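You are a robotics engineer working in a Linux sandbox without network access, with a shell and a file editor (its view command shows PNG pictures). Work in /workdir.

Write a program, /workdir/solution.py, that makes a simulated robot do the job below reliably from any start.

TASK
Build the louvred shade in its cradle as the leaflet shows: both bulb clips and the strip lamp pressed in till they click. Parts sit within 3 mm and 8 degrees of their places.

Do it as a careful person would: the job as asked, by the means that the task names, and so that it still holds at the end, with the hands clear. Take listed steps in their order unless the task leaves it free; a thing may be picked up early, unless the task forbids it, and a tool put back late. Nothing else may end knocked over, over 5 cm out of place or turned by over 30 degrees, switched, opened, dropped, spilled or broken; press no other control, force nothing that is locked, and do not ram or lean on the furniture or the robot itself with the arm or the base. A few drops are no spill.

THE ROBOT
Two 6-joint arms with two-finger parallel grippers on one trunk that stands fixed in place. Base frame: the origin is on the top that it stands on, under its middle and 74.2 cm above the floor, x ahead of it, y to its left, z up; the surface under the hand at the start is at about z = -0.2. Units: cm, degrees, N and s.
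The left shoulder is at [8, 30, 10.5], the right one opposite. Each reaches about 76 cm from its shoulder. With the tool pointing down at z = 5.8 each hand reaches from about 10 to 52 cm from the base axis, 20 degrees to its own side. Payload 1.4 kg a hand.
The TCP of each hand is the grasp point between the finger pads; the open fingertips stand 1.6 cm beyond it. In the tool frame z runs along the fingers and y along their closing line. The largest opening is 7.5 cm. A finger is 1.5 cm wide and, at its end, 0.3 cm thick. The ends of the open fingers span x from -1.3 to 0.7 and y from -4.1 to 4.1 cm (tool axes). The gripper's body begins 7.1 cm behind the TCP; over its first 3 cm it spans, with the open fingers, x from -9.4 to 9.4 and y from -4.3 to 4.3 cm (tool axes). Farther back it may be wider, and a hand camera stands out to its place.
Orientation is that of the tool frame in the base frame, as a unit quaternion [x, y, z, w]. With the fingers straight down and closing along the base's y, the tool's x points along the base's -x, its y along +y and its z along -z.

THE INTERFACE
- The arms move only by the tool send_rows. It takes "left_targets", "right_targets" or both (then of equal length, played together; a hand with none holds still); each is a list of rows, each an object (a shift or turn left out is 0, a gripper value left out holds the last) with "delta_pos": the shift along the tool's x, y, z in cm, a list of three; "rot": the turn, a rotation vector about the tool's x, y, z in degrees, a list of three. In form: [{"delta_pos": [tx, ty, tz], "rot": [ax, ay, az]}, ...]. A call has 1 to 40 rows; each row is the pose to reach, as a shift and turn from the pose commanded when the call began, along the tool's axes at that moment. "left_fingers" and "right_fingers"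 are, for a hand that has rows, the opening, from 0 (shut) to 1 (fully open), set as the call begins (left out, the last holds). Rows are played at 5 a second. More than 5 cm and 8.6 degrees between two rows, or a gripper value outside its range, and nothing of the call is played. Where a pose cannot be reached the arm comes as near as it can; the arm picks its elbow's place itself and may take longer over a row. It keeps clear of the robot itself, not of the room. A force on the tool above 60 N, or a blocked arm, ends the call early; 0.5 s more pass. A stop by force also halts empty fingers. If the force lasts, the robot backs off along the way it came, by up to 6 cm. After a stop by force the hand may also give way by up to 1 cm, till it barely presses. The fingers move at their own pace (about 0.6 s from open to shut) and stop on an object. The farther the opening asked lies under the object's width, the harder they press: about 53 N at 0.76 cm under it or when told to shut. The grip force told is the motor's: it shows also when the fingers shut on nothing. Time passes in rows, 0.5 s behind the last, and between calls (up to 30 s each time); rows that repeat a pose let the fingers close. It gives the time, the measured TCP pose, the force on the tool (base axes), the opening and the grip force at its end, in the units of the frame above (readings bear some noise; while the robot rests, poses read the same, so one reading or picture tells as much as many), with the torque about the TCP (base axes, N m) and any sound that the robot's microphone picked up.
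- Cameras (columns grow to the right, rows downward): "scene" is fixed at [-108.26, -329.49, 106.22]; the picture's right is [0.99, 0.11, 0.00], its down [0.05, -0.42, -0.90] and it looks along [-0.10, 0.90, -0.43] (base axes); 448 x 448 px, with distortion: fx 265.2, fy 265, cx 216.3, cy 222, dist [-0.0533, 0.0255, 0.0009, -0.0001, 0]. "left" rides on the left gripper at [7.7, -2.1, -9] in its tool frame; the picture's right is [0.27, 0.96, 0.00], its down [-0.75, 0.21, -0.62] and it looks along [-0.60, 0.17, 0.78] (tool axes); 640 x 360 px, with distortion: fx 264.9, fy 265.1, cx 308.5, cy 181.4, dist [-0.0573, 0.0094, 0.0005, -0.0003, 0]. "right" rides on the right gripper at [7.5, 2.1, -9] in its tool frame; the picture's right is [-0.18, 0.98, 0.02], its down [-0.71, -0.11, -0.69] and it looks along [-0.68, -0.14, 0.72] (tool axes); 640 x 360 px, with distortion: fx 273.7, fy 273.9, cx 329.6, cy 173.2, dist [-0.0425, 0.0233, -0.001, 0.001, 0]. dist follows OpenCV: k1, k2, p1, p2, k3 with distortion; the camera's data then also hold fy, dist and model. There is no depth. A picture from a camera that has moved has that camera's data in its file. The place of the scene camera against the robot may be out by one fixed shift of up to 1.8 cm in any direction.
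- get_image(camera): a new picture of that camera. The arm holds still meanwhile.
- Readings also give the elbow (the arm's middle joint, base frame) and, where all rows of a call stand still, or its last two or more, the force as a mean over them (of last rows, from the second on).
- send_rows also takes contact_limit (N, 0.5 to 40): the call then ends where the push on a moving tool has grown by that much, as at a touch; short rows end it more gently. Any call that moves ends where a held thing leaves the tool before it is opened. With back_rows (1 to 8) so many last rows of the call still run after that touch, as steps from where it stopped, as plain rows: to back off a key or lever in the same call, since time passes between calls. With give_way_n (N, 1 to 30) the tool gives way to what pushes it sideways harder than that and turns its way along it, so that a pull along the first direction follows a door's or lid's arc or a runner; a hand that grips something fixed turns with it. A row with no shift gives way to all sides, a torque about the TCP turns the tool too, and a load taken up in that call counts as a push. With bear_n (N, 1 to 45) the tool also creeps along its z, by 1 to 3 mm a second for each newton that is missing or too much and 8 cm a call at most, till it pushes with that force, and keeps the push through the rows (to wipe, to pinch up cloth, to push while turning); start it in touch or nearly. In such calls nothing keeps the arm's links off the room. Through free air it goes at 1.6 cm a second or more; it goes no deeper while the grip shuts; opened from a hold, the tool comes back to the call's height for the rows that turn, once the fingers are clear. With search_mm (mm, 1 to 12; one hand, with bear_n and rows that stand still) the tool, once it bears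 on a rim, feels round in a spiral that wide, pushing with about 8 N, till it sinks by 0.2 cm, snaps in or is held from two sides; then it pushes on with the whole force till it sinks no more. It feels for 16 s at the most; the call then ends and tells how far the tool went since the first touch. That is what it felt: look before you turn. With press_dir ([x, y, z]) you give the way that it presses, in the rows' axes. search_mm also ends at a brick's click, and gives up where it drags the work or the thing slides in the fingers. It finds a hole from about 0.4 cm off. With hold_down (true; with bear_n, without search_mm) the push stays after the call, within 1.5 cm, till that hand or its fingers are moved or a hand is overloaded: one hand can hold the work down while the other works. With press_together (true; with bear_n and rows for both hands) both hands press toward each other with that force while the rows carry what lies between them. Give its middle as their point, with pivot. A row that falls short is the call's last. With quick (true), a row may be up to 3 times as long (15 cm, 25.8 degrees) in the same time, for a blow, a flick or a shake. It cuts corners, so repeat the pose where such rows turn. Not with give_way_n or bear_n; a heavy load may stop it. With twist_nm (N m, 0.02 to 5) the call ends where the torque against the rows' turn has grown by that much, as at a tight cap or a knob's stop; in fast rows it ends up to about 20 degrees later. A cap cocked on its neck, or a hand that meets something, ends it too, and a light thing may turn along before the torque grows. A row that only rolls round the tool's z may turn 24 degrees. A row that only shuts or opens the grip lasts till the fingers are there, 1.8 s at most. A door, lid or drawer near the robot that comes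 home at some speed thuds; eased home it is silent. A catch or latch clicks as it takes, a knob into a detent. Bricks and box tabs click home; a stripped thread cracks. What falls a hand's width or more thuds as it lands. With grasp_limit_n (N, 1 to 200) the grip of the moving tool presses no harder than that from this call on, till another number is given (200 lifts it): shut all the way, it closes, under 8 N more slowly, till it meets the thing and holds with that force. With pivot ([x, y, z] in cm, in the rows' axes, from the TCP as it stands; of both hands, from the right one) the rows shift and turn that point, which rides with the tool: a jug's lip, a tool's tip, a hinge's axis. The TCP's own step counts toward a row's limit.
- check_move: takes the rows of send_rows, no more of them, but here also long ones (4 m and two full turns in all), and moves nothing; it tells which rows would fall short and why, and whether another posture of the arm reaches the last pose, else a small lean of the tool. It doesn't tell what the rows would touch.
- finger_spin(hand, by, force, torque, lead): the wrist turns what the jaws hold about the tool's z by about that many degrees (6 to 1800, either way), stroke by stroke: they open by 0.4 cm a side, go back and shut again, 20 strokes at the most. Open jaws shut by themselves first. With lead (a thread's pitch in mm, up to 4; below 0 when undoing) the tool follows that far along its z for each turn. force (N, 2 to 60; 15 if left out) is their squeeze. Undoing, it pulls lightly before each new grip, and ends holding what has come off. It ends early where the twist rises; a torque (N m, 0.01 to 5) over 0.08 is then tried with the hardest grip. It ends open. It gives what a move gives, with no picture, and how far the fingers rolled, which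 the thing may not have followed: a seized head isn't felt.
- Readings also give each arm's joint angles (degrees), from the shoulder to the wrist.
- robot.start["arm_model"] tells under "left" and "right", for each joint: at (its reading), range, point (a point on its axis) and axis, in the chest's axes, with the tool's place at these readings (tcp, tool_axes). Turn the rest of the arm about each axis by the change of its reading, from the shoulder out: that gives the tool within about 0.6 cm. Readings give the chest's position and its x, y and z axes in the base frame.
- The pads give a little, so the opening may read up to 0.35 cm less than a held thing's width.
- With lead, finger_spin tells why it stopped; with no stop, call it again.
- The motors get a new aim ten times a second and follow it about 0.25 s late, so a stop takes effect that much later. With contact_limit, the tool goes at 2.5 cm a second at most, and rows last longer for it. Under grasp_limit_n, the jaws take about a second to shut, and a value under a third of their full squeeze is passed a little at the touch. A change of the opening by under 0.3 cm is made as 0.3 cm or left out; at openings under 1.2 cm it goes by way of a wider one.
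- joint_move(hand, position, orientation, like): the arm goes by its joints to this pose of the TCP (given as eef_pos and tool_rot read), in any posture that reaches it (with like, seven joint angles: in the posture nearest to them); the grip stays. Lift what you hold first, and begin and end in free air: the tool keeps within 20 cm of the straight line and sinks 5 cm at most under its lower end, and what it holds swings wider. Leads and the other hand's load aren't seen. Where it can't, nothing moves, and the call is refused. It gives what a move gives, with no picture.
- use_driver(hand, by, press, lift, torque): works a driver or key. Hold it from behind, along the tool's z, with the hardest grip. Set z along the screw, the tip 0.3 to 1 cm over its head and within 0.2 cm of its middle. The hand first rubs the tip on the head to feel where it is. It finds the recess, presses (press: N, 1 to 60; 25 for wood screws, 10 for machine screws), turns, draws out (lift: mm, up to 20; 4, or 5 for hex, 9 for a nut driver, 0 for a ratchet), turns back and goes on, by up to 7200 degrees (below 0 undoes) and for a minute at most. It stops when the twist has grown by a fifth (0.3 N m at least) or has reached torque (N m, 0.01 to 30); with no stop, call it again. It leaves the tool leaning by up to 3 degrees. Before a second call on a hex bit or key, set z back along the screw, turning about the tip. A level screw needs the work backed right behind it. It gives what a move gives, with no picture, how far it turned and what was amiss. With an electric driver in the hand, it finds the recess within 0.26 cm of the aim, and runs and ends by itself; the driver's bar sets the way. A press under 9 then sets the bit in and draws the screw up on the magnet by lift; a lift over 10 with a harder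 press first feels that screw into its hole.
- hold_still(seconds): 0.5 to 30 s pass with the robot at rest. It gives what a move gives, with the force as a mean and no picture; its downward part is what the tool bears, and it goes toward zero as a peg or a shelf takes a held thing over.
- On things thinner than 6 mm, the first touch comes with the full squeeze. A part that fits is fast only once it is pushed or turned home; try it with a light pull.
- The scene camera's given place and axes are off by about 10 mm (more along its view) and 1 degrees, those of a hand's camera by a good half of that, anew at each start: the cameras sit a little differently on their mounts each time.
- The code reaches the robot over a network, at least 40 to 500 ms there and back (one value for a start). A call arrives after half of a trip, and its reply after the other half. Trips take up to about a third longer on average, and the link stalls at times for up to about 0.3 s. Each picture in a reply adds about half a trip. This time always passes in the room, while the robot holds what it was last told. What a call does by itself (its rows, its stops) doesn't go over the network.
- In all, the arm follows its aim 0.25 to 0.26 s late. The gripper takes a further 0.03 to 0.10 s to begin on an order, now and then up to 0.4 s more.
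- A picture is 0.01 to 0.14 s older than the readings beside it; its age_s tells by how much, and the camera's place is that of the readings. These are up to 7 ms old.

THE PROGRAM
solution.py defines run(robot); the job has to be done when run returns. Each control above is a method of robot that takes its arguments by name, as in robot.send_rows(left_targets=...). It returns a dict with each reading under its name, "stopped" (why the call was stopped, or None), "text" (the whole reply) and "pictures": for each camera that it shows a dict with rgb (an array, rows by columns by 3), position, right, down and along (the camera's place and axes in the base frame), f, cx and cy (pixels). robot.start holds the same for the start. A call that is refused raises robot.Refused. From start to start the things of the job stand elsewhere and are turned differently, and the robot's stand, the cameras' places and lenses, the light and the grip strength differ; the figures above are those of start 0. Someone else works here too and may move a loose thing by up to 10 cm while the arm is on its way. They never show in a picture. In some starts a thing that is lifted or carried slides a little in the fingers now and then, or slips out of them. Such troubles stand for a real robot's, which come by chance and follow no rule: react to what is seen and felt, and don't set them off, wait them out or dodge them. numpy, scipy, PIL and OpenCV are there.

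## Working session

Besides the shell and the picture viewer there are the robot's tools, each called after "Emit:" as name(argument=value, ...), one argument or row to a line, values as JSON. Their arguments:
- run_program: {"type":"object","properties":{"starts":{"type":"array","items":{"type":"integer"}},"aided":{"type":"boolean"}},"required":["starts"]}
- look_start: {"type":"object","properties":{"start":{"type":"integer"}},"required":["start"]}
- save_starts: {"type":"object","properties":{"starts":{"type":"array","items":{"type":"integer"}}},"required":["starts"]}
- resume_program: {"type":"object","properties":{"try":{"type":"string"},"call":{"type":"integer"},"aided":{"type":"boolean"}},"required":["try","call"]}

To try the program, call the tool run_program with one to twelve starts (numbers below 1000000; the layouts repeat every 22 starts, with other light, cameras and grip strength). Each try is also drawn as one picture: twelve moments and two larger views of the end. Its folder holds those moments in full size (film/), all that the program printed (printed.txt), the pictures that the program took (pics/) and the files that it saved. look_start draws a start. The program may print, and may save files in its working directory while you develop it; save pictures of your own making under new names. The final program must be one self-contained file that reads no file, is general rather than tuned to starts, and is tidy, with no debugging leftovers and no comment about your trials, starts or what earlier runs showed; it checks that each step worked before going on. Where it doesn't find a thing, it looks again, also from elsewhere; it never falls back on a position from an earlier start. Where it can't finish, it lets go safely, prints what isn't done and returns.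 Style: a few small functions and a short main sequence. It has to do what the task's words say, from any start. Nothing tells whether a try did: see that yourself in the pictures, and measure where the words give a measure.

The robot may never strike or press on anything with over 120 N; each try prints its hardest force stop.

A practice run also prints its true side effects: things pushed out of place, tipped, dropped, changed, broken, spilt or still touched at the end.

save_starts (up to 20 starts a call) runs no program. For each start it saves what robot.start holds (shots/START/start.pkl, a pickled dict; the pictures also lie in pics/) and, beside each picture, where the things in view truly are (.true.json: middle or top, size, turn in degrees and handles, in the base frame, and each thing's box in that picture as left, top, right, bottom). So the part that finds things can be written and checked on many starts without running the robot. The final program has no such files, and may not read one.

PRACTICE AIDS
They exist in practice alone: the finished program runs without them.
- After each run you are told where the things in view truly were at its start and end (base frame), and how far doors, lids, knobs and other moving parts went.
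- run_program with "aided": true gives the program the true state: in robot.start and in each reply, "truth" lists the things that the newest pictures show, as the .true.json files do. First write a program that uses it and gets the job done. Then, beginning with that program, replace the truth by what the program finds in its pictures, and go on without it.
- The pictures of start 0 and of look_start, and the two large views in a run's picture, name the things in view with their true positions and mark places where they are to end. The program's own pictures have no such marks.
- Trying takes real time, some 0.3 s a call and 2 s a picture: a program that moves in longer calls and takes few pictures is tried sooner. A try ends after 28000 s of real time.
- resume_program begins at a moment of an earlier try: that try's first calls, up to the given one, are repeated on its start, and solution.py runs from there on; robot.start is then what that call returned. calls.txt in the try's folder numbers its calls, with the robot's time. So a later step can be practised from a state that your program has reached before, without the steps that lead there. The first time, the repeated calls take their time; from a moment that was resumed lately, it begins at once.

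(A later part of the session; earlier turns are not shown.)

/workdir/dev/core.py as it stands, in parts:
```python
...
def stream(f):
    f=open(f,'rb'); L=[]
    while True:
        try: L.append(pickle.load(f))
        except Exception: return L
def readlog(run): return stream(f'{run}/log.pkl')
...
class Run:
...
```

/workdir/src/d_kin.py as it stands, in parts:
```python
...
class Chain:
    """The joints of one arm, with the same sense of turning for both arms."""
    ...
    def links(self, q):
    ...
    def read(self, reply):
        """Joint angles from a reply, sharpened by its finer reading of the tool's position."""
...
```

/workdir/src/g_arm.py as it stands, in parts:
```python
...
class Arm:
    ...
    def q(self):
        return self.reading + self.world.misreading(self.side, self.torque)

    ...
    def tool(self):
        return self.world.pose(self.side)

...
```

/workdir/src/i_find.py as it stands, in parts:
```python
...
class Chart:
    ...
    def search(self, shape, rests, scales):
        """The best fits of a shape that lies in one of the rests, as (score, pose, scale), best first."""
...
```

```bash
cd /workdir && dev/l 022_start0 164 577 "view|scan|lined" 95
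```

```text
164 === 3 clip cpu 62
164 plan 1 right 75.78 4.69 [21.65 -3.63 .36 0 25.0 0] cpu 62
168 seen [.02 -.01 .01 0 0 0]
173 grip [.32 -.12 -.17 0 -.1 .1] 2.65 2.69
174 load 1.44
175 in hand [.02 -.05 .01 -.2 -.1 0]
175 plan 1 right 42.92 4.69 [21.65 -3.63 .36 0 25.0 0] cpu 63
177 in hand =
182   TEXT right hand out of reach, approached as far as the arm can: row 2 (row 2: the arm would meet the robot's body; short by .9 cm and 0 degrees)
182 TROUBLE it found no way there; nothing moved
182 plan 0 right 22.94 4.69 [37.71 -13.69 1.53 .2 .3 93.1] cpu 63
182 route 53 -.38
184 TROUBLE it is not where it was
203 find clip .37 .38 [21.32 -3.14 1.30]
217 find clip .50 .38 [21.31 -3.18 1.32]
217 plan 0 right 24.53 4.69 [37.71 -13.69 1.53 -.3 .2 -86.9] cpu 69
219 seen [-.02 -.02 0 0 0 0]
224 grip [-.02 .21 -.93 -1.3 -1.1 .2] 2.65 2.69
225 load 1.61
226 in hand [0 -.06 -.01 .1 -.2 -.7]
229 in hand [0 .02 -.01 .5 .2 .1] [.11 .17 7.73 2.2 1.4 -.3] T(.22 .04 7.72 y0 t3)
233 in hand = [.05 .19 3.93 3.1 1.8 -.6] T(.12 .04 3.93 y-1 t4)
236 peck [-.08 .12 1.16 -.2 .5 -.3] T(-.08 .06 1.23 y0 t1)
240 in hand = [-.04 .32 4.25 3.5 2.1 -.2] T(.02 .15 4.33 y0 t4)
244 peck [-.14 .21 1.07 -.4 .5 .8] T(-.17 .17 1.13 y1 t1)
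248 in hand [.01 -.01 -.01 -.1 .2 0] [-.05 .32 3.92 2.7 1.4 -.2] T(.02 .15 3.93 y0 t3)
252 peck [-.21 .10 1.16 -.6 -.2 .4] T(-.08 .16 1.13 y0 t1)
256 in hand = [.04 .28 4.08 3.4 1.9 -.3] T(.12 .14 4.14 y-1 t4)
269 peck [0 .22 1.02 .4 .1 -3.2] T(.02 .15 1.14 y-4 t0)
273 in hand = [-.12 .19 3.79 2.9 1.8 -.2] T(-.09 .06 3.84 y-1 t3)
278 peck [-.02 -.11 .99 -1.2 .1 2.0] T(0 -.15 1.04 y1 t2)
282 in hand = [-.02 .21 3.55 2.6 1.4 .2] T(.01 .05 3.54 y0 t3)
286 peck [-.25 .21 1.08 0 .3 .3] T(-.17 .27 1.14 y0 t1)
290 in hand = [-.21 .39 4.13 3.6 2.2 0] T(-.17 .27 4.14 y-1 t4)
295 peck [-.22 .09 1.09 .6 .1 -5.1] T(-.18 .07 1.14 y-6 t0)
299 in hand = [-.19 .21 3.85 3.0 2.0 -.3] T(-.09 .06 3.84 y-1 t3)
304 peck [-.16 .14 1.10 -.5 .5 1.4] T(-.18 .07 1.14 y1 t1)
308 in hand [-.03 0 -.03 -.5 1.1 -.3] [-.12 .29 3.76 2.6 .6 .3] T(-.08 .16 3.74 y-1 t3)
314 peck [-.06 .09 1.21 -1.2 -1.1 5.2] T(-.08 .16 1.14 y4 t1)
318 in hand = [-.14 .22 3.74 2.6 1.6 -.1] T(-.09 .06 3.74 y-1 t4)
324 peck [.17 .25 1.17 -.2 -1.0 1.6] T(.23 .23 1.14 y1 t0)
325 TROUBLE it does not go in
325 plan 2 right 8.50 4.69 [22.58 -9.62 0 0 0 -90.0] cpu 75
327 in hand =
350 find clip .39 .38 [22.74 -9.35 1.26]
350 plan 0 right 22.90 4.69 [37.73 -13.66 1.52 0 -.1 93.1] cpu 76
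352 seen [.01 -.01 0 0 0 .2]
357 grip [-.16 .03 -.42 .6 -.9 -.2] 2.65 2.69
358 load 1.36
359 in hand [-.03 -.06 -.01 -.3 .5 -.3]
362 in hand [.03 0 .01 -.9 -.5 -.8] [-.12 .14 7.12 2.3 .5 .7] T(-.21 .05 7.17 y-1 t2)
366 in hand = [-.35 .13 2.62 1.1 1.9 -.5] T(-.39 .08 2.67 y-2 t2)
372 peck [-.05 .10 .99 -.8 .8 .1] T(-.08 .06 .97 y-2 t2)
376 in hand = [-.11 .16 2.50 .8 1.5 -.2] T(-.09 .05 2.56 y-2 t2)
382 peck [-.05 .03 1.19 -.9 .7 0] T(.02 .05 1.16 y-2 t2)
386 in hand = [-.06 -.10 2.23 .6 1.2 -.4] T(-.10 -.15 2.26 y-2 t1)
390 peck [-.13 .02 1.12 0 .8 2.0] T(-.08 .06 1.16 y0 t1)
394 in hand = [0 -.01 2.14 .5 .9 -.2] T(.01 -.05 2.16 y-2 t1)
401 peck [.08 .02 1.03 -.9 .6 -.8] T(-.08 .06 1.06 y-2 t2)
405 in hand = [-.02 -.06 2.10 .3 1.0 0] T(0 -.16 2.16 y-2 t1)
410 peck [-.08 -.07 1.00 -1.2 .8 -.5] T(-.09 -.05 1.06 y-2 t2)
414 in hand = [-.16 -.08 2.10 .4 .7 0] T(-.20 -.14 2.16 y-1 t1)
420 peck [.22 -.08 1.06 -.4 -.7 1.2] T(.10 -.16 1.16 y0 t1)
424 in hand = [-.22 .05 2.12 .7 .8 0] T(-.29 -.03 2.16 y-1 t1)
428 peck [-.21 .12 1.06 .2 .4 3.3] T(-.28 .07 1.16 y2 t1)
432 in hand = [-.08 -.01 1.96 .4 .4 .1] T(-.09 -.05 2.05 y-1 t1)
435 peck [-.02 .16 1.05 -1.2 .2 -5.0] T(-.17 .16 1.16 y-6 t2)
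439 in hand = [-.11 -.09 1.72 -.1 .5 .1] T(-.10 -.15 1.75 y-1 t1)
450 peck [-.06 -.24 1.06 -1.1 -.1 -.1] T(-.10 -.15 1.15 y-2 t2)
454 in hand = [.14 .04 1.80 .2 .4 -.1] T(.12 .03 1.85 y-1 t1)
466 peck [.04 -.10 .94 -1.9 .1 -4.6] T(.11 -.06 .95 y-6 t3)
467 TROUBLE it does not go in
467 plan 2 right 8.81 4.69 [22.93 -15.61 0 0 0 150.0] cpu 82
469 in hand =
510 find clip .52 .27 [8.67 -20.18 .80]
510 TROUBLE there is no way to move it
529 find clip .50 .38 [23.01 -15.52 1.44]
529 plan 0 right 28.93 4.69 [37.69 -13.63 1.53 -.1 .2 -86.8] cpu 89
531 seen [-.01 -.03 0 0 0 .3]
535 grip [0 .05 -.23 -.4 -.5 -.3] 2.69 2.69
536 load .35
537 in hand [.02 -.02 .01 -.2 .5 -.2]
540 in hand = [.11 .39 6.72 1.2 .5 -.1] T(.15 .30 6.73 y-1 t2)
544 in hand = [.03 .07 2.00 .7 .5 -.2] T(.02 .04 2.02 y-1 t2)
550 peck [-.02 -.08 .84 -.8 -.3 0] T(.01 -.06 .82 y-1 t0)
554 in hand = [.07 .07 1.67 .2 .1 -.2] T(.12 .03 1.72 y-1 t1)
560 peck [.06 -.11 .73 -1.2 -.3 .1] T(.11 -.06 .72 y0 t1)
564 in hand = [-.07 -.01 1.67 .2 .1 -.1] T(-.09 -.05 1.72 y-1 t1)
570 peck [0 -.02 .67 -.7 -.6 -1.0] T(.01 -.06 .72 y-2 t1)
571 down [.04 -.06 .15 .2 -.1 -1.0] T(.01 -.05 .12 y-1 t1)
572 press 8 [.02 -.04 .13 .2 -.1 -.9] T(.01 -.05 .12 y-1 t1)
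573 press 16 [-.15 -.14 .12 .2 -.1 -.6] T(.01 -.05 .12 y-1 t1)
574   TEXT heard: snap
574 press 24 [-.08 -.10 .14 .3 0 -.6] T(.01 -.05 .02 y-1 t1)
577 === 4 lamp cpu 92
```

```bash
cd /workdir && cat src/j_move.py src/k_plan.py; grep -h "would meet" runs/01[5-9]_*/log.txt runs/02*/log.txt | wc -l; grep -c "would meet" runs/01[0-9]_*/log.txt runs/02*/log.txt | grep -v ":0"
```

```text
# ---------------------------------------------------------------- moving about without touching anything

ELBOW_ROOM = 1.5


def bulk(arm, path, gap):
    """The solids of the hand and of what it holds, each with its poses along a path of joint angles."""
    world = arm.world
    links = world.base(arm.side) @ np.array([arm.chain.links(q) for q in path])
    tools = links[:, 5] @ pose(TOOL)
    solids = [(shape, tools @ shift(y=direction * gap / 2)) for direction, shape in HAND.items()]
    solids += [(CAMERA, tools @ world.mount(arm.side)), (WRIST_MOTOR, links[:, 3])]
    if arm.held:
        solids.append((arm.held.shape, tools @ inv(arm.tool) @ world.sized_pose(arm.held)))
    return solids


class Space:
    """The obstacles around one arm: the table, the things but for one, and the other arm."""

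    def __init__(self, arm, but=None, alone=False):
        self.arm, world = arm, arm.world
        self.obstacles = [(b.shape, np.linalg.inv(world.sized_pose(b)))
                          for b in world.located() if b is not but and b.parent not in SIDES]
        if not alone:
            self.obstacles.append((IDLE_ARM, turn('z', arm.rest[0]) @ pose(-arm.chain.base * [1, -1, 1])))

    def around(self, shape, poses, reach):
        return np.min([apart(shape, back @ poses, other, reach) for other, back in self.obstacles], 0)

    def clearances(self, path, gap, reach=ELBOW_ROOM):
        """The free room, up to reach, around each solid of the hand (rows) at each point of the path."""
        return np.array([np.minimum(self.around(shape, poses, reach), apply_each(poses, shape.corners)[..., 2].min(1))
                         for shape, poses in bulk(self.arm, path, gap)])

    def route(self, goal, gap):
        """Joint angles to pass through to goal, with as much room on the way as at its ends."""
        start, random, best = self.arm.q, np.random.default_rng(0), (-np.inf, None)
        ends = self.clearances([start, goal], gap)
        for trial in range(60):
            vias = np.array([start, goal]) - np.eye(1, 6, 1) * min(7 * trial, 28)
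            if trial > 4:
                vias += random.normal(size=(2, 6)) * [15, 10, 12, 12, 8, 40] * min(trial / 15, 1.5)
                vias = np.clip(vias, LOWEST + 5, HIGHEST - 5)
            vias[:, 1] = np.maximum(vias[:, 1], -40)
            corners = [start, *vias, goal]
            path = np.vstack([along(a, b, 4) for a, b in zip(corners, corners[1:])])
            need = np.min([ends[:, [i]] + norm(path - q) / 30 for i, q in enumerate((start, goal))], 0)
            spare = (self.clearances(path, gap) - np.minimum(need, ELBOW_ROOM)).min()
            best = max(best, (spare, corners[1:] if trial else [goal]), key=lambda b: b[0])
            if spare > -0.3 - trial / 100:
                break
        log('route', trial, best[0]) if trial > 4 else 0
        if best[0] < -1.3:
            raise Trouble('there is no free way')
        return best[1]


def travel(arm, goal, gap=None):
    """Moves the arm to the joint angles goal. The fingers open to gap on the way, but shut only there."""
    opens = gap is not None and gap > arm.gap + 0.1
    if abs(goal - arm.q).max() > 1 or opens:
        arm.follow(Space(arm).route(goal, gap if opens else arm.gap), gap=gap if opens else None)
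    if gap is not None and gap < arm.gap - 0.25:
        arm.grip(gap)


def park(arm):
    if abs(arm.q - arm.rest).max() > 5:
        travel(arm, arm.rest, None if arm.held else 0)


def sightings(view, mask, cameras, points):
    """How well a camera like that of the view sees each point (columns) through a mask from each pose (rows)."""
    local = apply_each(np.linalg.inv(cameras), points)
    free = sample(mask, view.pixels(local)) * view.shows(local)
    return free * (cameras[:, 2, 3:] / norm(local)) ** 2 * np.minimum(1, 28 / norm(local))


def scan(arms, points, views, most):
    """Adds views until the points have been seen several times."""
    world, views, random = arms[0].world, list(views), np.random.default_rng(int(arms[0].reply['clock']))
    choices, worth = [], []
    for arm in arms:
        pool = random.uniform([-95, -28, 60, 35, -40, -105], [95, 40, 130, 82, 40, 105], (1200, 6))
        tools = world.base(arm.side) @ np.array([arm.chain.tool(q) for q in pool])
        high = tools[:, 2, 3] > 10
        choices += [(arm, q) for q in pool[high]]
        worth.append(sightings(arm.model, arm.model.edges.free, tools[high] @ world.mount(arm.side), points))
    worth, chosen, spaces = np.vstack(worth), [], {arm: Space(arm) for arm in arms}
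    seen = sum(sightings(view, edges_of(world, view).lit, world.pose(view)[None], points)[0] for view in views)
    while len(chosen) < most and (gain := (worth * np.exp(-seen)).mean(1)).max() > 0.015:
        i = gain.argmax()
        arm, q = choices[i]
        if spaces[arm].clearances([q], 0, 3).min() > 2.5:
            chosen.append(choices[i])
            seen = seen + worth[i]
        worth[i] = 0
    log('scan', len(chosen), np.percentile(seen, [0, 10, 50]))
    for arm, q in sorted(chosen, key=lambda c: (c[0].side, c[1][5])):
        with contextlib.suppress(Trouble):
            park(arm.other)
            travel(arm, q, 0)
            views.append(arm.look())
    return views


# ---------------------------------------------------------------- choosing grips

Plan = collections.namedtuple('Plan', 'cost arm grip opening goal')


def strain(arm, tools, rise, least):
    """The cost of holding the tool at poses, with the least room for the joints, and of lifting it by rise."""
    room, above = arm.solve(np.array([tools, shift(z=rise) @ tools]))[1]
    cost = 150 / np.maximum(np.minimum(room, above + 10), 6) + 3 * np.maximum(6 - room, 0) - np.minimum(above, 0)
    cost += sum(20 * np.exp(-np.sum(((tools - T) / [0.6, 0.6, 0.6, 7]) ** 2, (1, 2))) for T in arm.snags)
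    return np.where((room > least) & (above > -9), cost, np.inf)


def pick_room(space, T, width):
    """The cost of the lack of room for taking something at the tool pose T, and the best opening."""
    path, room = space.arm.solve(np.array([shift(z=0.2) @ T, shift(z=0.8) @ T @ shift(z=-0.8), approach(T)]))
    costs = []
    for extra, risk in ((2, 0), (1.2, 3), (0.7, 12)):
        opening = min(width + extra, FULL_GAP)
        free = space.clearances(path, opening)[:5].min(1)
        fingers, rest = free[:2].min(), free[2:].min()
        cost = 40 * max(0.4 - fingers, 0) + 15 * (ELBOW_ROOM - rest) if fingers > 0.03 and rest > 0.4 else np.inf
        costs.append((cost + risk if room.min() > -12 else np.inf, opening))
        if fingers > 0.35 or rest <= 0.4:
            break
    return min(costs)


def place_room(space, T, width):
    free = space.clearances([space.arm.solve(T)[0]], width + 0.2)[:5, 0]
    fingers, rest = free[:2].min(), free[2:].min()
    return 150 * max(0.2 - fingers, 0) + 15 * (ELBOW_ROOM - rest) if fingers > -0.06 and rest > 0.4 else np.inf


def best_plan(arms, part, T, goals, rise, held=None, effort=40):
    """The cheapest way to take the part at T and hold it at one of the goals, given as (cost, pose); or None.

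    held is the plan by which the part is in a hand already.
    """
    world, options, picks, best = arms[0].world, [], {}, None
    grips = [Grip(scaled(g.pose, world.scale), g.width * world.scale, g.cost) for g in part.kind.grips]
    if held:
        arms, grips = [held.arm], [held.grip._replace(pose=inv(T) @ held.arm.tool)]
        picks[held.arm, 0] = 0, held.opening
    holds, spaces = np.array([g.pose for g in grips]), {arm: Space(arm, but=part) for arm in arms}
    fees, targets = map(np.array, zip(*goals))
    for arm in arms:
        outmost = np.vstack([HAND[0].corners, apply(world.mount(arm.side), CAMERA.corners)])
        taking = [0] if held else strain(arm, T @ holds, 3, -5 if part.shape.radius < 8 else 0) + [g.cost for g in grips]
        for i in np.nonzero(np.isfinite(taking) & ((T @ holds)[:, 2, 2] < -0.55))[0]:
            tools = targets @ holds[i]
            lean = np.degrees(np.arccos(np.clip(-tools[:, 2, 2], -1, 1)))
            js = np.nonzero((lean < 56) & ((tools[:, 2, :3] @ outmost.T).min(1) + tools[:, 2, 3] > 0.5))[0]
            swing = abs(arm.solve(tools[js])[0] - arm.solve(T @ holds[i])[0]).max(1)
            costs = taking[i] + strain(arm, tools[js], rise, 3) + lean[js] / 5 + swing / 30 + fees[js]
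            options += [(cost, arm, i, j) for cost, j in zip(costs, js) if cost < np.inf]
    for cost, arm, i, j in sorted(options, key=lambda o: o[0]):
        if best and (cost > best.cost or effort < 0):
            break
        if (arm, i) not in picks:
            picks[arm, i] = pick_room(spaces[arm], T @ holds[i], grips[i].width)
        cost += picks[arm, i][0]
        if cost < (best.cost if best else np.inf):
            cost, effort = cost + place_room(spaces[arm], goals[j][1] @ holds[i], grips[i].width), effort - 1
            if cost < (best.cost if best else np.inf):
                best = Plan(cost, arm, grips[i], picks[arm, i][1], goals[j][1])
    return best


def free_spots(space, part, points):
    """Those of the points on the table that are near the part and leave room for it, as (cost, point)."""
    room = space.around(CLIP.shape, np.array([pose(p) for p in points]), 7)
    cost = 2 * (7 - room) + norm(points - space.arm.world.middle(part)) / 6
    return [(cost[i], points[i]) for i in np.argsort(cost)[:40] if room[i] > min(part.shape.radius, 5)]


def resting_places(arms, part, points, rests):
    """Poses, as (cost, pose), in which the part can be set down in one of the rests, given as (cost, pose)."""
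    space = Space(arms[0], but=part, alone=True)
    places = [(a + b, pose(point) @ turn('z', yaw) @ scaled(rest, space.arm.world.scale))
              for a, point in free_spots(space, part, points) for b, rest in rests for yaw in range(0, 360, 30)]
    if part.shape.radius < 5 or not places:
        return places
    room = space.around(part.shape, np.array([T for _, T in places]), 1)
    return [place for place, free in zip(places, room) if free >= 1]


70
runs/012_start3/log.txt:3
runs/015_start21/log.txt:5
runs/016_start21/log.txt:54
runs/018_start2/log.txt:6
runs/019_start2/log.txt:1
runs/021_start17/log.txt:1
runs/022_start0/log.txt:1
runs/022_start19/log.txt:2
```

```bash
cd /workdir && cat src/c_parts.py src/d_kin.py
```

```text
# ---------------------------------------------------------------- the kit at scale 1, and the robot's body

PIN_X, CHEEK_X, LOUVRE_XS = 11.0, 13.11, (-8, -4.8, -1.6, 1.6, 4.8, 8)
RIM, SLOT_FLOOR, PIN_TOP = 5.58, 4.37, 1.52


def trough_shape():
    arc = [(np.sin(a), np.cos(a)) for a in np.radians(np.arange(0, 91, 18))]
    bend = [slab((-14, 14), [(1.85 + r * s, 2.35 - r * c) for s, c in pair for r in (2.35, 2.05)])
            for pair in zip(arc, arc[1:])]
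    wall = (3.9, 4.2)
    teeth = [box(xs, wall, (SLOT_FLOOR, RIM))
             for xs in ((-1.435, 1.435), (1.765, 4.635), (4.965, 7.835), (8.165, 12.645), (13.575, 14))]
    pin = np.vstack([circle(PIN_X, 0, z, r) for z, r in ((0.3, 0.29), (1.2, 0.29), (PIN_TOP, 0.17))])
    return Shape([box((-14, 14), (-1.85, 1.85), (0, 0.3)), *mirrored('xy', *teeth[1:]), *mirrored('x', pin),
                  *mirrored('y', *bend, box((-14, 14), wall, (2.35, SLOT_FLOOR)), teeth[0])])


def cradle_shape():
    post = slab((7.42, 9.59), [(4.31, 1.03), (5.59, 1.03), (5.59, 4.47), (4.59, 4.47), (4.31, 3.93)])
    stop = slab((-2.38, 2.38), [(14.12, 1.03), (15.2, 1.03), (15.2, 3.07), (14.4, 3.07), (14.12, 2.52)])
    return Shape([box((-15.2, 15.2), (-5.59, 5.59), (0, 1.03)), *mirrored('xy', post),
                  *mirrored('x', stop[:, [1, 0, 2]])],
                 [circle(x, y, 1.03, 0.315) for x in (-12.52, 0, 12.52) for y in (-4.6, 4.6)])


def plate(thickness, *halves):
    """An upright plate made of the given half outlines and their mirror images."""
    return Shape([np.vstack(mirrored('y', slab((-thickness / 2, thickness / 2), half))) for half in halves])


def finger_shape(direction):
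    cuts = [box(xs, ys, [z]) * [1, direction, 1] for z, xs, ys in (
        (1.35, (-0.58, 0.59), (-0.05, 0.28)), (-1.27, (-2.98, 0.6), (0.09, 0.75)),
        (-4.95, (-6.35, 0.6), (0.3, 2.29)), (-5, (-8.8, 0.6), (0.4, 2.3)), (-7.1, (-9.2, 0.6), (0.4, 2.5)))]
    return Shape([np.vstack(cuts[:2]), np.vstack(cuts[1:3])], plain=[np.vstack(cuts[2:])])


def pinches(point, axis, width, depth, tilts, cost=0):
    """Grips that close along an axis of a part, with the fingertips reaching depth beyond the point."""
    upright = {'x': turn('z', 90), 'y': np.eye(4), 'z': turn('z', 90) @ turn('x', 90)}[axis]
    return [Grip(pose(point) @ upright @ turn('y', 180 + tilt) @ turn('z', flip) @ shift(z=depth - FINGER_TIP),
                 width, cost + (abs(tilt) if len(tilts) < 12 else 0) / 3) for tilt in tilts for flip in (0, 180)]


Grip = collections.namedtuple('Grip', 'pose width cost')


class Kind:
    """A sort of thing: its shape and colour, how it may lie, how it is gripped, and turns that leave it the same."""

    def __init__(self, name, shape, warmth=(), lightness=(0, 9), rests=(), grips=(), rolls=(0,)):
        self.name, self.shape, self.warmth, self.lightness, self.grips = name, shape, warmth, lightness, grips
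        self.rests = [lying(shape, T) for T in (np.eye(4), *rests)]
        self.twins = [turn('z', yaw) @ turn('x', roll) for yaw in (0, 180) for roll in rolls]


FINGER_TIP = 1.4
LEANING, ALL_ROUND = range(-40, 41, 10), range(-180, 180, 10)
NEUTRAL, WARM = (-0.09, 0.1), (0.05, 1)

TROUGH = Kind('trough', trough_shape(), WARM,
              grips=[g for y in (-4.05, 4.05) for g in pinches((0, y, RIM - 1), 'y', 0.3, 1.4, LEANING)])
REFLECTOR = Kind('reflector', Shape(
    [box((-12.4, 12.4), (-1.6, 1.6), (0, 0.1)),
     *mirrored('y', slab((-9.5, 9.5), [(1.6, 0), (2.49, 1.26), (2.39, 1.32), (1.53, 0.1)]))],
    mirrored('x', circle(PIN_X, 0, 0.1, 0.35))), NEUTRAL, (1.2, 9),
    grips=[g._replace(cost=g.cost + 3 * abs(x * np.sign(g.pose[0, 0]) - 6))
           for x in (-6, 0, 6) for g in pinches((x, 0, 1.26), 'y', 4.98, 0.5, LEANING)])
CLIP = Kind('clip', Shape(
    [box((-0.88, 0.88), (-1.38, 1.38), (0, 1.32)), *mirrored('y', box((-0.88, 0.88), (0.7, 1.38), (1.32, 2.87)))],
    step=0.1), NEUTRAL, (0.1, 2.2), [turn('y', 90), turn('x', 90), turn('x', 180)],
    pinches((0, 0, 1.6), 'y', 2.76, 0.45, ALL_ROUND, 5) + pinches((0, 0, 1.6), 'y', 2.76, 0.7, (-10, 0, 10))
    + pinches((0, 0, 0.8), 'x', 1.76, 0.45, ALL_ROUND, 25)
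    + [g for y in (-0.9, 0.9) for g in pinches((0, y, 1.43), 'z', 2.87, 0.45, ALL_ROUND, 30)])
LAMP = Kind('lamp', Shape([rod((-9.8, 0.8), (-9.43, 1.25), (9.43, 1.25), (9.8, 0.8)),
                           *mirrored('x', rod((9.8, 0.6), (11.57, 0.6)))]), NEUTRAL, (1.2, 9),
            [turn('y', 4), turn('y', 8)],
            [Grip(turn('x', roll) @ g.pose, g.width, g.cost + abs(roll) / 8) for roll in LEANING
             for x in (-3.5, 0, 3.5) for g in pinches((x, 0, 0), 'y', 2.5, 0.85 - abs(roll) / 90, LEANING, 7 * abs(x))],
            range(-50, 51, 10))
LAMP.rests.append(shift(z=2.2))
CHEEK = Kind('cheek', plate(0.78, [(4.68, 4.02), (4.68, 5.92), (4.05, 6.55)],
                            [(1.87, 0), (2.82, 0.25), (3.52, 0.95), (3.77, 1.9), (3.77, 4.02)]), WARM,
             grips=pinches((0, 0, 5.55), 'x', 0.78, 1.1, LEANING))
LOUVRE = Kind('louvre', plate(0.2, [(4.68, 0.42), (4.68, 2.58), (4.4, 2.86)], [(3.63, 0), (3.83, 0.42)]), WARM,
              grips=pinches((0, 0, 1.9), 'x', 0.2, 1, LEANING))
CRADLE = Kind('cradle', cradle_shape(), WARM)
RACK = Kind('rack', Shape([box((-12, 12), (-4, 4), (0, 0.4)), *mirrored('y', box((-12, 12), (2.5, 3.5), (0.4, 1.6)))]))
RACK_SLOTS = {CHEEK: (-10.5, 10.5), LOUVRE: (-7.5, -4.5, -1.5, 1.5, 4.5, 7.5)}
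FULL_RACK = Kind('rack', Shape(RACK.shape.solids + [solid + [x, 0, 0.41] for kind, xs in RACK_SLOTS.items()
                                                    for x in xs for solid in kind.shape.solids]), WARM)
PACKET = Kind('packet', Shape([box((-5, 5), (-2.4, 2.4), (0, 2.8))]), (-1, -0.13), rests=[turn('x', 90), turn('y', 90)])
# Things to keep off: the row of easels before the back wall, a side wall, the mast with the arms' feet, a parked arm.
EASEL = Kind('easel', Shape([], plain=[box((-90, 90), (19, 60), (0, 90))] + [
    slab(xs, [(0.3, 0), (19, 26), (60, 0)]) for xs in ((-90, -44), (-23.5, 23.5), (44, 90))]))
WALL = Kind('wall', Shape([], plain=[box((0, 40), (-90, 90), (0, 90))]))
FEET = Kind('feet', Shape([], plain=[box((-9, 5.5), (-7, 7), (0, 10)), box((-9, 4.5), (-5.5, 5.5), (9, 70)),
                                     *mirrored('y', box((2, 10.5), (19, 41), (0, 1)), box((0, 12), (24, 36), (1, 16)))]))
IDLE_ARM = Shape([], plain=[box((-16, 28), (-7.5, 7.5), (0, 45))])
HAND = {1: finger_shape(1), -1: finger_shape(-1),
        0: Shape([], plain=[box((-9.4, 0.6), (-5, 5), (-8.8, -6.3)), box((-8.5, -1.5), (-3, 3), (-20, -8.8))])}
WRIST_MOTOR = Shape([], plain=[box((-9.7, 3.5), (-3.5, 3.5), (-3.5, 10.8))])
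CAMERA = Shape([], plain=[box((-1.4, 1.4), (-1.4, 1.4), (-2.4, 0.6))])


# ---------------------------------------------------------------- kinematics

UPPER_ARM, FOREARM, WRIST, CRANK = 26.4, 25.224, 7.4, 13.76
TOOL = np.array([4.4, 0, 16.63])
LINKS = [((0, 0, 0), 'z', 0), ((2, 0, 0), 'y', 0), ((0, 0, UPPER_ARM), 'y', -CRANK),
         ((0, 0, FOREARM), 'y', CRANK), ((0, 0, WRIST), 'x', 0), ((0, 0, 0), 'z', 0)]
MASSES = np.array([0, 1.4, 1.0, 0.45, 0.4, 0.7])
MASS_CENTRES = np.array([0, 13, 12, 6, 1, 7.])
LOWEST = np.array([-148, -88, 24, -88, -88, -118.])
HIGHEST = np.array([148, 118, 175, 88, 88, 118.])
LEANS = np.radians([0, 1, 2, 3, 4, 6, 8, 11, 15, 30])
STIFFNESS = np.radians([80, 80, 80, 10, 10, 10])    # N m per degree


class Chain:
    """The joints of one arm, with the same sense of turning for both arms."""

    def __init__(self, side):
        self.side = side
        self.sign = 1 if side == 'right' else -1
        self.base = np.array([6, -30 * self.sign, 10.5])

    def links(self, q):
        frames, T = [], pose(self.base)
        for (offset, axis, bias), angle in zip(LINKS, q):
            step = turn(axis, angle + bias)
            step[:3, 3] = offset
            T = T @ step
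            frames.append(T)
        return np.array(frames)

    def tool(self, q):
        return self.links(q)[-1] @ pose(TOOL)

    def screws(self, q, about=np.zeros(3)):
        """Per joint, the shift of the point `about` and the turn that one degree gives (6 x 6)."""
        frames = self.links(q)
        axes = frames[range(6), :3, ['xyz'.index(axis) for _, axis, _ in LINKS]]
        return np.c_[np.radians(cross(axes, about - frames[:, :3, 3])), axes].T

    def weight(self, q):
        """The torque of the arm's own weight on each joint (N m)."""
        frames = self.links(q)
        force = np.outer(MASSES, [0, 0, -9.81])
        centre = frames[:, :3, 3] + frames[:, :3, 2] * MASS_CENTRES[:, None]
        wrench = np.cumsum(np.c_[np.degrees(force), cross(centre, force)][::-1], 0)[::-1]
        return np.sum(wrench * self.screws(q).T, 1) / 100

    def solve(self, T, error):
        """Joint angles for tool poses (... x 4 x 4), and by how much the tool has to lean outwards to get there."""
        R, tip = T[..., :3, :3], T[..., :3, 3] - self.base
        wrist = tip - R @ TOOL
        heading = np.arctan2(wrist[..., 1:2], wrist[..., :1])
        c, s = np.cos(heading), np.sin(heading)
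        ahead, aside = c * R[..., 0, :] + s * R[..., 1, :], c * R[..., 1, :] - s * R[..., 0, :]
        pitch = np.arctan2(ahead[..., 2:], R[..., 2, 2:]) % (2 * np.pi)
        tip, wrist = (p[..., 2:] + 1j * (c * p[..., :1] + s * p[..., 1:2] - 2) for p in (tip, wrist))
        reach = tip + (wrist - WRIST * np.exp(1j * pitch) - tip) * np.exp(-1j * LEANS)
        elbow = np.arccos(np.clip((abs(reach) ** 2 - UPPER_ARM ** 2 - FOREARM ** 2) / (2 * UPPER_ARM * FOREARM), -1, 1))
        shoulder = np.angle(reach / (UPPER_ARM + FOREARM * np.exp(1j * elbow)))
        q = [heading, shoulder, elbow, pitch - LEANS - shoulder - elbow, -np.arcsin(np.clip(aside[..., 2:], -1, 1)),
             np.arctan2(aside[..., :1], aside[..., 1:2])]
        q = np.degrees(np.stack(np.broadcast_arrays(*q), -1)) + [0, 0, CRANK, -CRANK, 0, 0]
        first = np.argmax((q[..., 2] > LOWEST[2] + error[2]) & (q[..., 3] < HIGHEST[3] + error[3]) | (LEANS > 0.5), -1)
        return np.take_along_axis(q, first[..., None, None], -2)[..., 0, :], np.degrees(LEANS[first])

    def read(self, reply):
        """Joint angles from a reply, sharpened by its finer reading of the tool's position."""
        j = reply[self.side + '_joint angles']
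        q = np.array([self.sign * j[0], j[1], j[3], j[4], self.sign * (j[5] - 90), self.sign * j[6]])
        p = self.tool(q)[:3, 3]
        J = np.radians(self.screws(q, p)[:3])
        return q + J.T @ np.linalg.solve(J @ J.T + 0.03 * np.eye(3), reply[self.side + '_eef_pos'] - p)
```

```bash
cd /workdir && grep -n "IN_HAND =\|np.minimum(attempt" src/l_job.py && cat > dev/t24.py <<'EOF'
"""poses at which the robot said that the arm would meet its body"""
exec(open('/workdir/dev/core.py').read())
import re
for run in sys.argv[1:]:
    R=Run(run); C=stream(R.d+'/ctl.pkl'); k=0
    for c in C:
        e=R.L[c['n']-R.n0]; t=e[2].get('text','')
        m=re.search(r"row (\d+): the arm would meet[^)]*",t)
        if not m: continue
        k+=1
        if k>3: break
        ch=Chain(c['side']); q=c['aims'][-1]; T=ch.tool(q); L=ch.links(q)
        print(run,c['n'],c['side'][0],'q',q.round(0),'tcp',T[:3,3].round(1),'z',T[:3,2].round(2),'x',T[:3,0].round(2),'wr',L[3,:3,3].round(0),L[4,:3,3].round(0),'rows',len(e[1][c['side']+'_targets']),m[0][:7],m[0][-28:])
EOF
python dev/t24.py 015_start21 016_start21 018_start2 019_start2 021_start17 022_start0 022_start19 2>&1 | cut -c1-230 | head -30
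```

```text
9:IN_HAND = np.array([[0.1, 0.015, 0.02, 0.12, 1.5, 0.7], [0.4, 0.015, 0.25, 0.12, 8, 0.7]])
419:            offset[[0, 1, 5]] = self.random.uniform(-1, 1, 3) * seat.play * np.minimum(attempt / 3, (3, 1.8, 1.8))
```

```bash
cd /workdir && sed -n 1,30p dev/rec.py | cut -c1-220; grep -h "would meet" runs/018_start2/log.txt runs/019_start2/log.txt runs/021_start17/log.txt runs/022_start0/log.txt | cut -c1-200 | head
```

```text
import pickle as _pk, time as _tm, traceback as _tb, io as _io, base64 as _b64, zlib as _zl
cv2.setNumThreads(1)
np.set_printoptions(precision=2, suppress=True, linewidth=250)
REC = None
class Recorder:
    def __init__(s, robot, n=0):
        s.r = robot; s.start = robot.start; s.Refused = robot.Refused; s.f = open('log.pkl', 'wb'); s.n = n; s.truth = []; s.out = open('log.txt', 'w'); s.views = open('looks.pkl', 'wb'); s.log('start', {}, s.start)
    def log(s, name, kw, r):
        r = dict(r); r['pictures'] = {k: {a: b for a, b in p.items() if a != 'rgb'} for k, p in (r.get('pictures') or {}).items()}
        s.truth = s.truth if name == 'get_image' and s.truth else r.get('truth') or s.truth
        s.seen = (s.__dict__.get('seen', []) + (r.get('truth') or []))[:3000]
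        _pk.dump((name, kw, r), s.f); s.f.flush()
        odd = [l for l in r['text'].split('\n') if not l.startswith(('left_', 'right_', 'chest', 'clock', 'left joints', 'right joints', 'taken', 'truth', 'stops so far', 'head'))]
        if odd and name not in ('start', 'get_image') and REC: log('  TEXT', ' | '.join(odd)[:300])
    def __getattr__(s, name):
        if name.startswith('__'): raise AttributeError(name)
        def call(**kw):
            r = getattr(s.r, name)(**kw); s.n += 1; s.log(name, kw, r); return r
        return call
def log(*a):
    t = ' '.join(f'{x:.2f}' if isinstance(x, (float, np.floating)) else '[' + ' '.join(f'{y:.2f}' if i < 3 else f'{y:.1f}' for i, y in enumerate(x)) + ']' if isinstance(x, np.ndarray) and x.ndim == 1 else str(x) for x in
    if REC: print(REC.n, t, file=REC.out, flush=True)
    else: print(t)
def log_found(w, b, score, least, state):
    w.restore(state); log('find', b.kind.name, score, least, w.middle(b) if b.home is not None else '')
def log_trouble(t):
    log('TROUBLE', t); DEV['troubles'] = DEV.get('troubles', 99) - 1
    if DEV['troubles'] < 0: raise SystemError('too many troubles')
233   TEXT right hand out of reach, approached as far as the arm can: row 4 (row 4: the arm would meet the robot's body; short by 0.9 cm and 0.0 degrees)
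239   TEXT right hand out of reach, approached as far as the arm can: row 4 (row 4: the arm would meet the robot's body; short by 0.9 cm and 0.0 degrees)
245   TEXT right hand out of reach, approached as far as the arm can: row 3 (row 3: the arm would meet the robot's body; short by 0.3 cm and 0.0 degrees)
251   TEXT right hand out of reach, approached as far as the arm can: row 2 (row 2: the arm would meet the robot's body; short by 0.3 cm and 0.0 degrees)
257   TEXT right hand out of reach, approached as far as the arm can: row 3 (row 3: the arm would meet the robot's body; short by 0.4 cm and 0.0 degrees)
263   TEXT right hand out of reach, approached as far as the arm can: row 4 (row 4: the arm would meet the robot's body; short by 0.8 cm and 2.0 degrees)
245   TEXT right hand out of reach, approached as far as the arm can: row 2 (row 2: the arm would meet the robot's body; short by 0.3 cm and 0.0 degrees)
199   TEXT right hand out of reach, approached as far as the arm can: row 4 (row 4: the arm would meet the robot's body; short by 0.5 cm and 0.0 degrees)
182   TEXT right hand out of reach, approached as far as the arm can: row 2 (row 2: the arm would meet the robot's body; short by 0.9 cm and 0.0 degrees)
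```

```bash
cd /workdir && sed -n 50,110p dev/rec.py | cut -c1-220
```

```text
def dumps(o):
    ids = {id(v): k for k, v in _shared().items() if v is not None}; b = _io.BytesIO()
    class P(_pk.Pickler):
        def persistent_id(s, o): return ids.get(id(o))
    P(b).dump(o); return _zl.compress(b.getvalue(), 1)
def loads(b):
    g = _shared()
    class U(_pk.Unpickler):
        def persistent_load(s, k): return g[k]
    return U(_io.BytesIO(_zl.decompress(b))).load()
def log_view(world, views, body, beside, scores, start):
    log('  view', body.kind.name, np.array(scores[:3]), *([f'{max(scores[3:]):.2f}' + '!' * int(np.argmax(scores) > 2)] if scores[3:] else []), *[np.array([world.support([view], b) for b in [body] * (len(views) > 1) + li
    k = world.known; world.known = {}; world.before = (start[0], start[1].astype(np.float32))
    for i, view in enumerate(views):
        pic = dict(f=view.focal[0], fy=view.focal[1], cx=view.centre[0], cy=view.centre[1], dist=view.lens)
        if REC: _pk.dump((REC.n - len(views) + 1 + i, dumps((world, view.side, pic, view.postures, body, beside))), REC.views); REC.views.flush()
    world.known = k; world.before = None
_Bench, _run, _fit = Bench, run, Fitting.run
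def _fitrun(f):
    i = SEATS.index(f.seat)
    if i < DEV.get('from', 0) or i in DEV.get('skip', ()): return
    for v in [a.model for a in f.arms]: v.rgb = v.colour = None; v.edges = Edges(0, 0, 0, v.edges.free, 0)
    f.world.known = {}; open(f'ck{i}_{REC.n}.pkl', 'wb').write(dumps(f.bench)); log(f'=== {i}', f.part.kind.name, f'cpu {_tm.process_time():.0f}')
    if i >= DEV.get('to', 99): raise SystemError('end of the test')
    return _fit(f)
Fitting.run = _fitrun
_alike, DONE = alike, []
alike = lambda things, *kinds: [t for t in _alike(things, *kinds) if not any(t is d or isinstance(t, Seat) and t == d for d in DONE)]
_look, _survey, VIEWS = Arm.look, Bench.survey, []
def _lookrec(a):
    v = _look(a)
    if VIEWS is not None and 'state' not in DEV: VIEWS.append((REC.n, v))
    return v
def _surveyrec(b):
    global VIEWS
    _survey(b); _pk.dump([(n, v.side, v.postures, v.wobble) for n, v in VIEWS], open('survey.pkl', 'wb')); VIEWS = None
    pairs = [(m, min((t['centre'] for t in REC.seen if p.kind.name in t['name']), key=lambda c: norm(c - m), default=m + 9)) for p in b.parts + [b.packet] if p.home is not None for m in [b.world.middle(p)]]
    pairs = np.array([p for p in pairs if norm(p[0] - p[1]) < 3.5])
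    if len(pairs) > 4: pairs -= pairs.mean(0); pairs[..., 2] = 0; g = Rotation.align_vectors(pairs[:, 1], pairs[:, 0])[0]; b.world.gauge = g.as_matrix(); log('gauge', g.as_rotvec(degrees=True))
    for a in b.arms: log('lag', a.lag[:6].round(2).tolist(), a.lag[12:])
Arm.look, Bench.survey = _lookrec, _surveyrec
_play = Arm.play
def _playrec(a, aims, gap=None):
    r0, a0 = a.reading, a.aim
    _play(a, aims, gap)
    _pk.dump(dict(n=REC.n, side=a.side, r0=r0, a0=a0, aims=np.array(aims), r=a.reading, w=a.chain.weight(a.reading), held=a.held and a.held.kind.name, bias=a.lag), open('ctl.pkl', 'ab'))
Arm.play = _playrec
def run(robot):
    global REC
    REC = Recorder(robot, DEV.get('call', 0))
    if 'state' in DEV:
        b = loads(_b64.b64decode(DEV['state']))
        Bench.__init__ = lambda s, r: s.__dict__.update(b.__dict__); Bench.survey = Bench.make_room = lambda s: None; DONE.extend(x for f in b.fitted for x in (f.part, f.seat))
    try: _run(REC)
    except SystemError as e: print(e)
    except Exception: print(_tb.format_exc()[-900:]); log(_tb.format_exc())
    log(f'END cpu {_tm.process_time():.0f}')
```

```bash
cd /workdir && cat > dev/t24.py <<'EOF'
"""poses at which the robot said that the arm would meet its body"""
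exec(open('/workdir/dev/core.py').read())
import re
for run in sys.argv[1:]:
    L=readlog('runs/'+run); k=0
    for n,e in enumerate(L):
        t=e[2].get('text','')
        m=re.search(r"row (\d+): the arm would meet[^)]*",t)
        if not m: continue
        k+=1
        if k>3: break
        side='left' if 'left_targets' in e[1] else 'right'
        ch=Chain(side); q=ch.read(e[2]); T=ch.tool(q); F=ch.links(q)
        print(run,n,side[0],'q',q.round(0),'tcp',T[:3,3].round(1),'z',T[:3,2].round(2),'x',T[:3,0].round(2),'gap',e[2][side+'_finger_gap'],'rows',len(e[1][side+'_targets']),m[0][:7],m[0][-22:])
EOF
python dev/t24.py 012_start3 015_start21 016_start21 018_start2 019_start2 021_start17 022_start0 022_start19 2>&1 | sed 's/  */ /g' | cut -c1-200 | head -30
```

```text
012_start3 218 l q [-67. 45. 58. 50. 14. 28.] tcp [ 24.7 -20.2 6.6] z [-0.05 -0.51 -0.86] x [ 0.15 0.85 -0.51] gap 4.0 rows 36 row 34: 0.7 cm and 3.0 degrees
012_start3 220 l q [-67. 45. 58. 50. 14. 29.] tcp [ 24.7 -20.2 6.7] z [-0.05 -0.51 -0.86] x [ 0.16 0.84 -0.51] gap 4.0 rows 8 row 1: 0.8 cm and 2.0 degrees
012_start3 222 l q [-68. 45. 58. 52. 15. 30.] tcp [ 24.1 -19.8 6.6] z [-0.08 -0.49 -0.87] x [ 0.17 0.85 -0.5 ] gap 4.0 rows 12 row 4: 0.4 cm and 1.0 degrees
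015_start21 135 l q [-98. -48. 160. 41. -34. -53.] tcp [10.4 13.9 2.6] z [ 0.51 -0.44 -0.74] x [-0.61 0.42 -0.67] gap 4.72 rows 8 row 5: 0.4 cm and 0.0 degrees
015_start21 141 l q [-98. -48. 160. 41. -34. -53.] tcp [10.4 14. 2.5] z [ 0.51 -0.44 -0.74] x [-0.61 0.42 -0.67] gap 4.72 rows 8 row 5: 0.5 cm and 0.0 degrees
015_start21 147 l q [-98. -48. 160. 41. -34. -54.] tcp [10.2 14. 2.5] z [ 0.51 -0.44 -0.74] x [-0.61 0.42 -0.67] gap 4.72 rows 8 row 5: 0.6 cm and 0.0 degrees
Traceback (most recent call last):
 File "/workdir/dev/t24.py", line 13, in <module>
 ch=Chain(side); q=ch.read(e[2]); T=ch.tool(q); F=ch.links(q)
 ~~~~~~~^^^^^^
 File "/workdir/src/d_kin.py", line 69, in read
 j = reply[self.side + '_joint angles']
 ~~~~~^^^^^^^^^^^^^^^^^^^^^^^^^^^^^
KeyError: 'left_joint angles'
```

```bash
cd /workdir && sed -i "s/        if not m: continue/        if not m or e[0]!='send_rows': continue/" dev/t24.py && python dev/t24.py 018_start2 019_start2 021_start17 022_start0 022_start19 2>&1 | sed 's/  */ /g' | cut -c1-200 | head -30; ls runs/016_start21; head -c 1500 runs/016_start21/printed.txt
```

```text
018_start2 233 r q [ 53. -29. 152. 29. 8. 22.] tcp [ 19.3 -13.5 2.4] z [ 0.4 0.3 -0.87] x [-0.77 -0.41 -0.49] gap 4.54 rows 8 row 4: 0.9 cm and 0.0 degrees
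018_start2 239 r q [ 53. -29. 151. 28. 8. 21.] tcp [ 19.5 -13.5 2.4] z [ 0.4 0.3 -0.87] x [-0.77 -0.41 -0.5 ] gap 4.54 rows 8 row 4: 0.9 cm and 0.0 degrees
018_start2 245 r q [ 52. -29. 151. 28. 7. 21.] tcp [ 19.6 -13.6 2.4] z [ 0.4 0.3 -0.87] x [-0.77 -0.41 -0.49] gap 4.54 rows 8 row 3: 0.3 cm and 0.0 degrees
019_start2 245 r q [ 53. -29. 151. 29. 7. 21.] tcp [ 19.4 -13.5 2.6] z [ 0.4 0.31 -0.86] x [-0.76 -0.42 -0.5 ] gap 4.54 rows 8 row 2: 0.3 cm and 0.0 degrees
021_start17 199 r q [ 46. -30. 152. 26. 5. 17.] tcp [ 21.5 -14.2 2.8] z [ 0.43 0.32 -0.84] x [-0.76 -0.37 -0.53] gap 4.88 rows 8 row 4: 0.5 cm and 0.0 degrees
022_start0 182 r q [ 79. 4. 130. 32. 44. 71.] tcp [20.2 -2.4 2.3] z [ 0.72 0.04 -0.69] x [-0.69 -0.02 -0.72] gap 3.74 rows 8 row 2: 0.9 cm and 0.0 degrees
022_start19 240 r q [ 57. -38. 153. 33. 17. 24.] tcp [ 19.3 -15.2 4.2] z [ 0.53 0.27 -0.81] x [-0.71 -0.39 -0.59] gap 4.75 rows 12 row 8: 0.3 cm and 2.0 degrees
022_start19 246 r q [ 52. -29. 151. 29. 12. 21.] tcp [ 20.6 -14.3 2.7] z [ 0.45 0.25 -0.86] x [-0.76 -0.39 -0.52] gap 4.75 rows 8 row 4: 0.9 cm and 0.0 degrees
calls.txt
ctl.pkl
film
film.png
log.pkl
log.txt
looks.pkl
pics
printed.txt
probe.pkl
solution.py
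probed
```

```bash
cd /workdir && tail -32 runs/016_start21/solution.py | cut -c1-220; grep "would meet" runs/016_start21/log.txt | head -3 | cut -c1-320; cat dev/build.py | cut -c1-200
```

```text
    if i >= DEV.get('to', 99): raise SystemError('end of the test')
    _fit(f)
Fitting.run = _fitrun
_assign = Bench.assign
Bench.assign = lambda b, I: I[0] > DEV.get('from', -1) and _assign(b, I)
_look, _survey, VIEWS = Arm.look, Bench.survey, []
def _lookrec(a):
    v = _look(a)
    if VIEWS is not None and 'state' not in DEV: VIEWS.append((REC.n, v))
    return v
def _surveyrec(b):
    global VIEWS
    _survey(b); _pk.dump([(n, v.side, v.postures, v.wobble) for n, v in VIEWS], open('survey.pkl', 'wb')); VIEWS = None
    for a in b.arms: log('lag', a.lag[:6].round(2).tolist(), a.lag[12:])
Arm.look, Bench.survey = _lookrec, _surveyrec
_play = Arm.play
def _playrec(a, aims, gap=None):
    r0, a0 = a.reading, a.aim
    _play(a, aims, gap)
    _pk.dump(dict(n=REC.n, side=a.side, r0=r0, a0=a0, aims=np.array(aims), r=a.reading, w=a.chain.weight(a.reading), held=a.held and a.held.kind.name, bias=a.lag), open('ctl.pkl', 'ab'))
Arm.play = _playrec
def run(robot):
    global REC
    REC = Recorder(robot, DEV.get('call', 0))
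    if 'state' in DEV:
        b = loads(_b64.b64decode(DEV['state']))
        Bench.__init__ = lambda s, r: s.__dict__.update(b.__dict__); Bench.survey = lambda s: None
    try: _run(REC)
    except SystemError as e: print(e)
    except Exception: print(_tb.format_exc()[-900:]); log(_tb.format_exc())
    log(f'END cpu {_tm.process_time():.0f}')
DEV = {}
19   TEXT left hand would fall short: row 2 (row 2: the arm would meet the robot's body; short by 0.3 cm and 0.0 degrees; another posture of the arm reaches the last pose)
24   TEXT left hand would fall short: row 2 (row 2: the arm would meet the robot's body; short by 0.9 cm and 0.0 degrees; no clear posture reaches the last pose from here; it does with the tool turned by [-5.0, 14.0, -2.0] degrees about the base axes)
25   TEXT left hand would fall short: row 2 (row 2: the arm would meet the robot's body; short by 2.6 cm and 0.0 degrees; no clear posture reaches the last pose from here; it does with the tool turned by [-11.0, 9.0, -4.0] degrees about the base axes)
"""build.py final | dev [k=v ...] [ck=runs/xxx:i]"""
import sys,glob,re,base64,os
os.chdir('/workdir')
src=''.join(open(f).read() for f in sorted(glob.glob('src/*.py')))
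if sys.argv[1]=='final':
    src=''.join(l for l in src.splitlines(True) if not re.match(r'\s*log(_\w+)?[( ]',l))
else:
    DEV={}
    for a in sys.argv[2:]:
        k,v=a.split('=')
        if k=='ck':
            r,i=v.split(':'); f=glob.glob(f'runs/{r}/ck{i}_*.pkl')[0]
            DEV.update({'from':int(i),'call':int(f.split('_')[-1][:-4]),'state':base64.b64encode(open(f,'rb').read()).decode()}); print('resume',r,DEV['call'])
        elif k=='x': src+='\n'+open(v).read()
        else: DEV[k]=eval(v)
    src="import os; os.environ['OPENBLAS_NUM_THREADS']='1'\n"+src+open('dev/rec.py').read()+f'DEV = {DEV!r}\n'
compile(src,'solution.py','exec'); open('solution.py','w').write(src)
```

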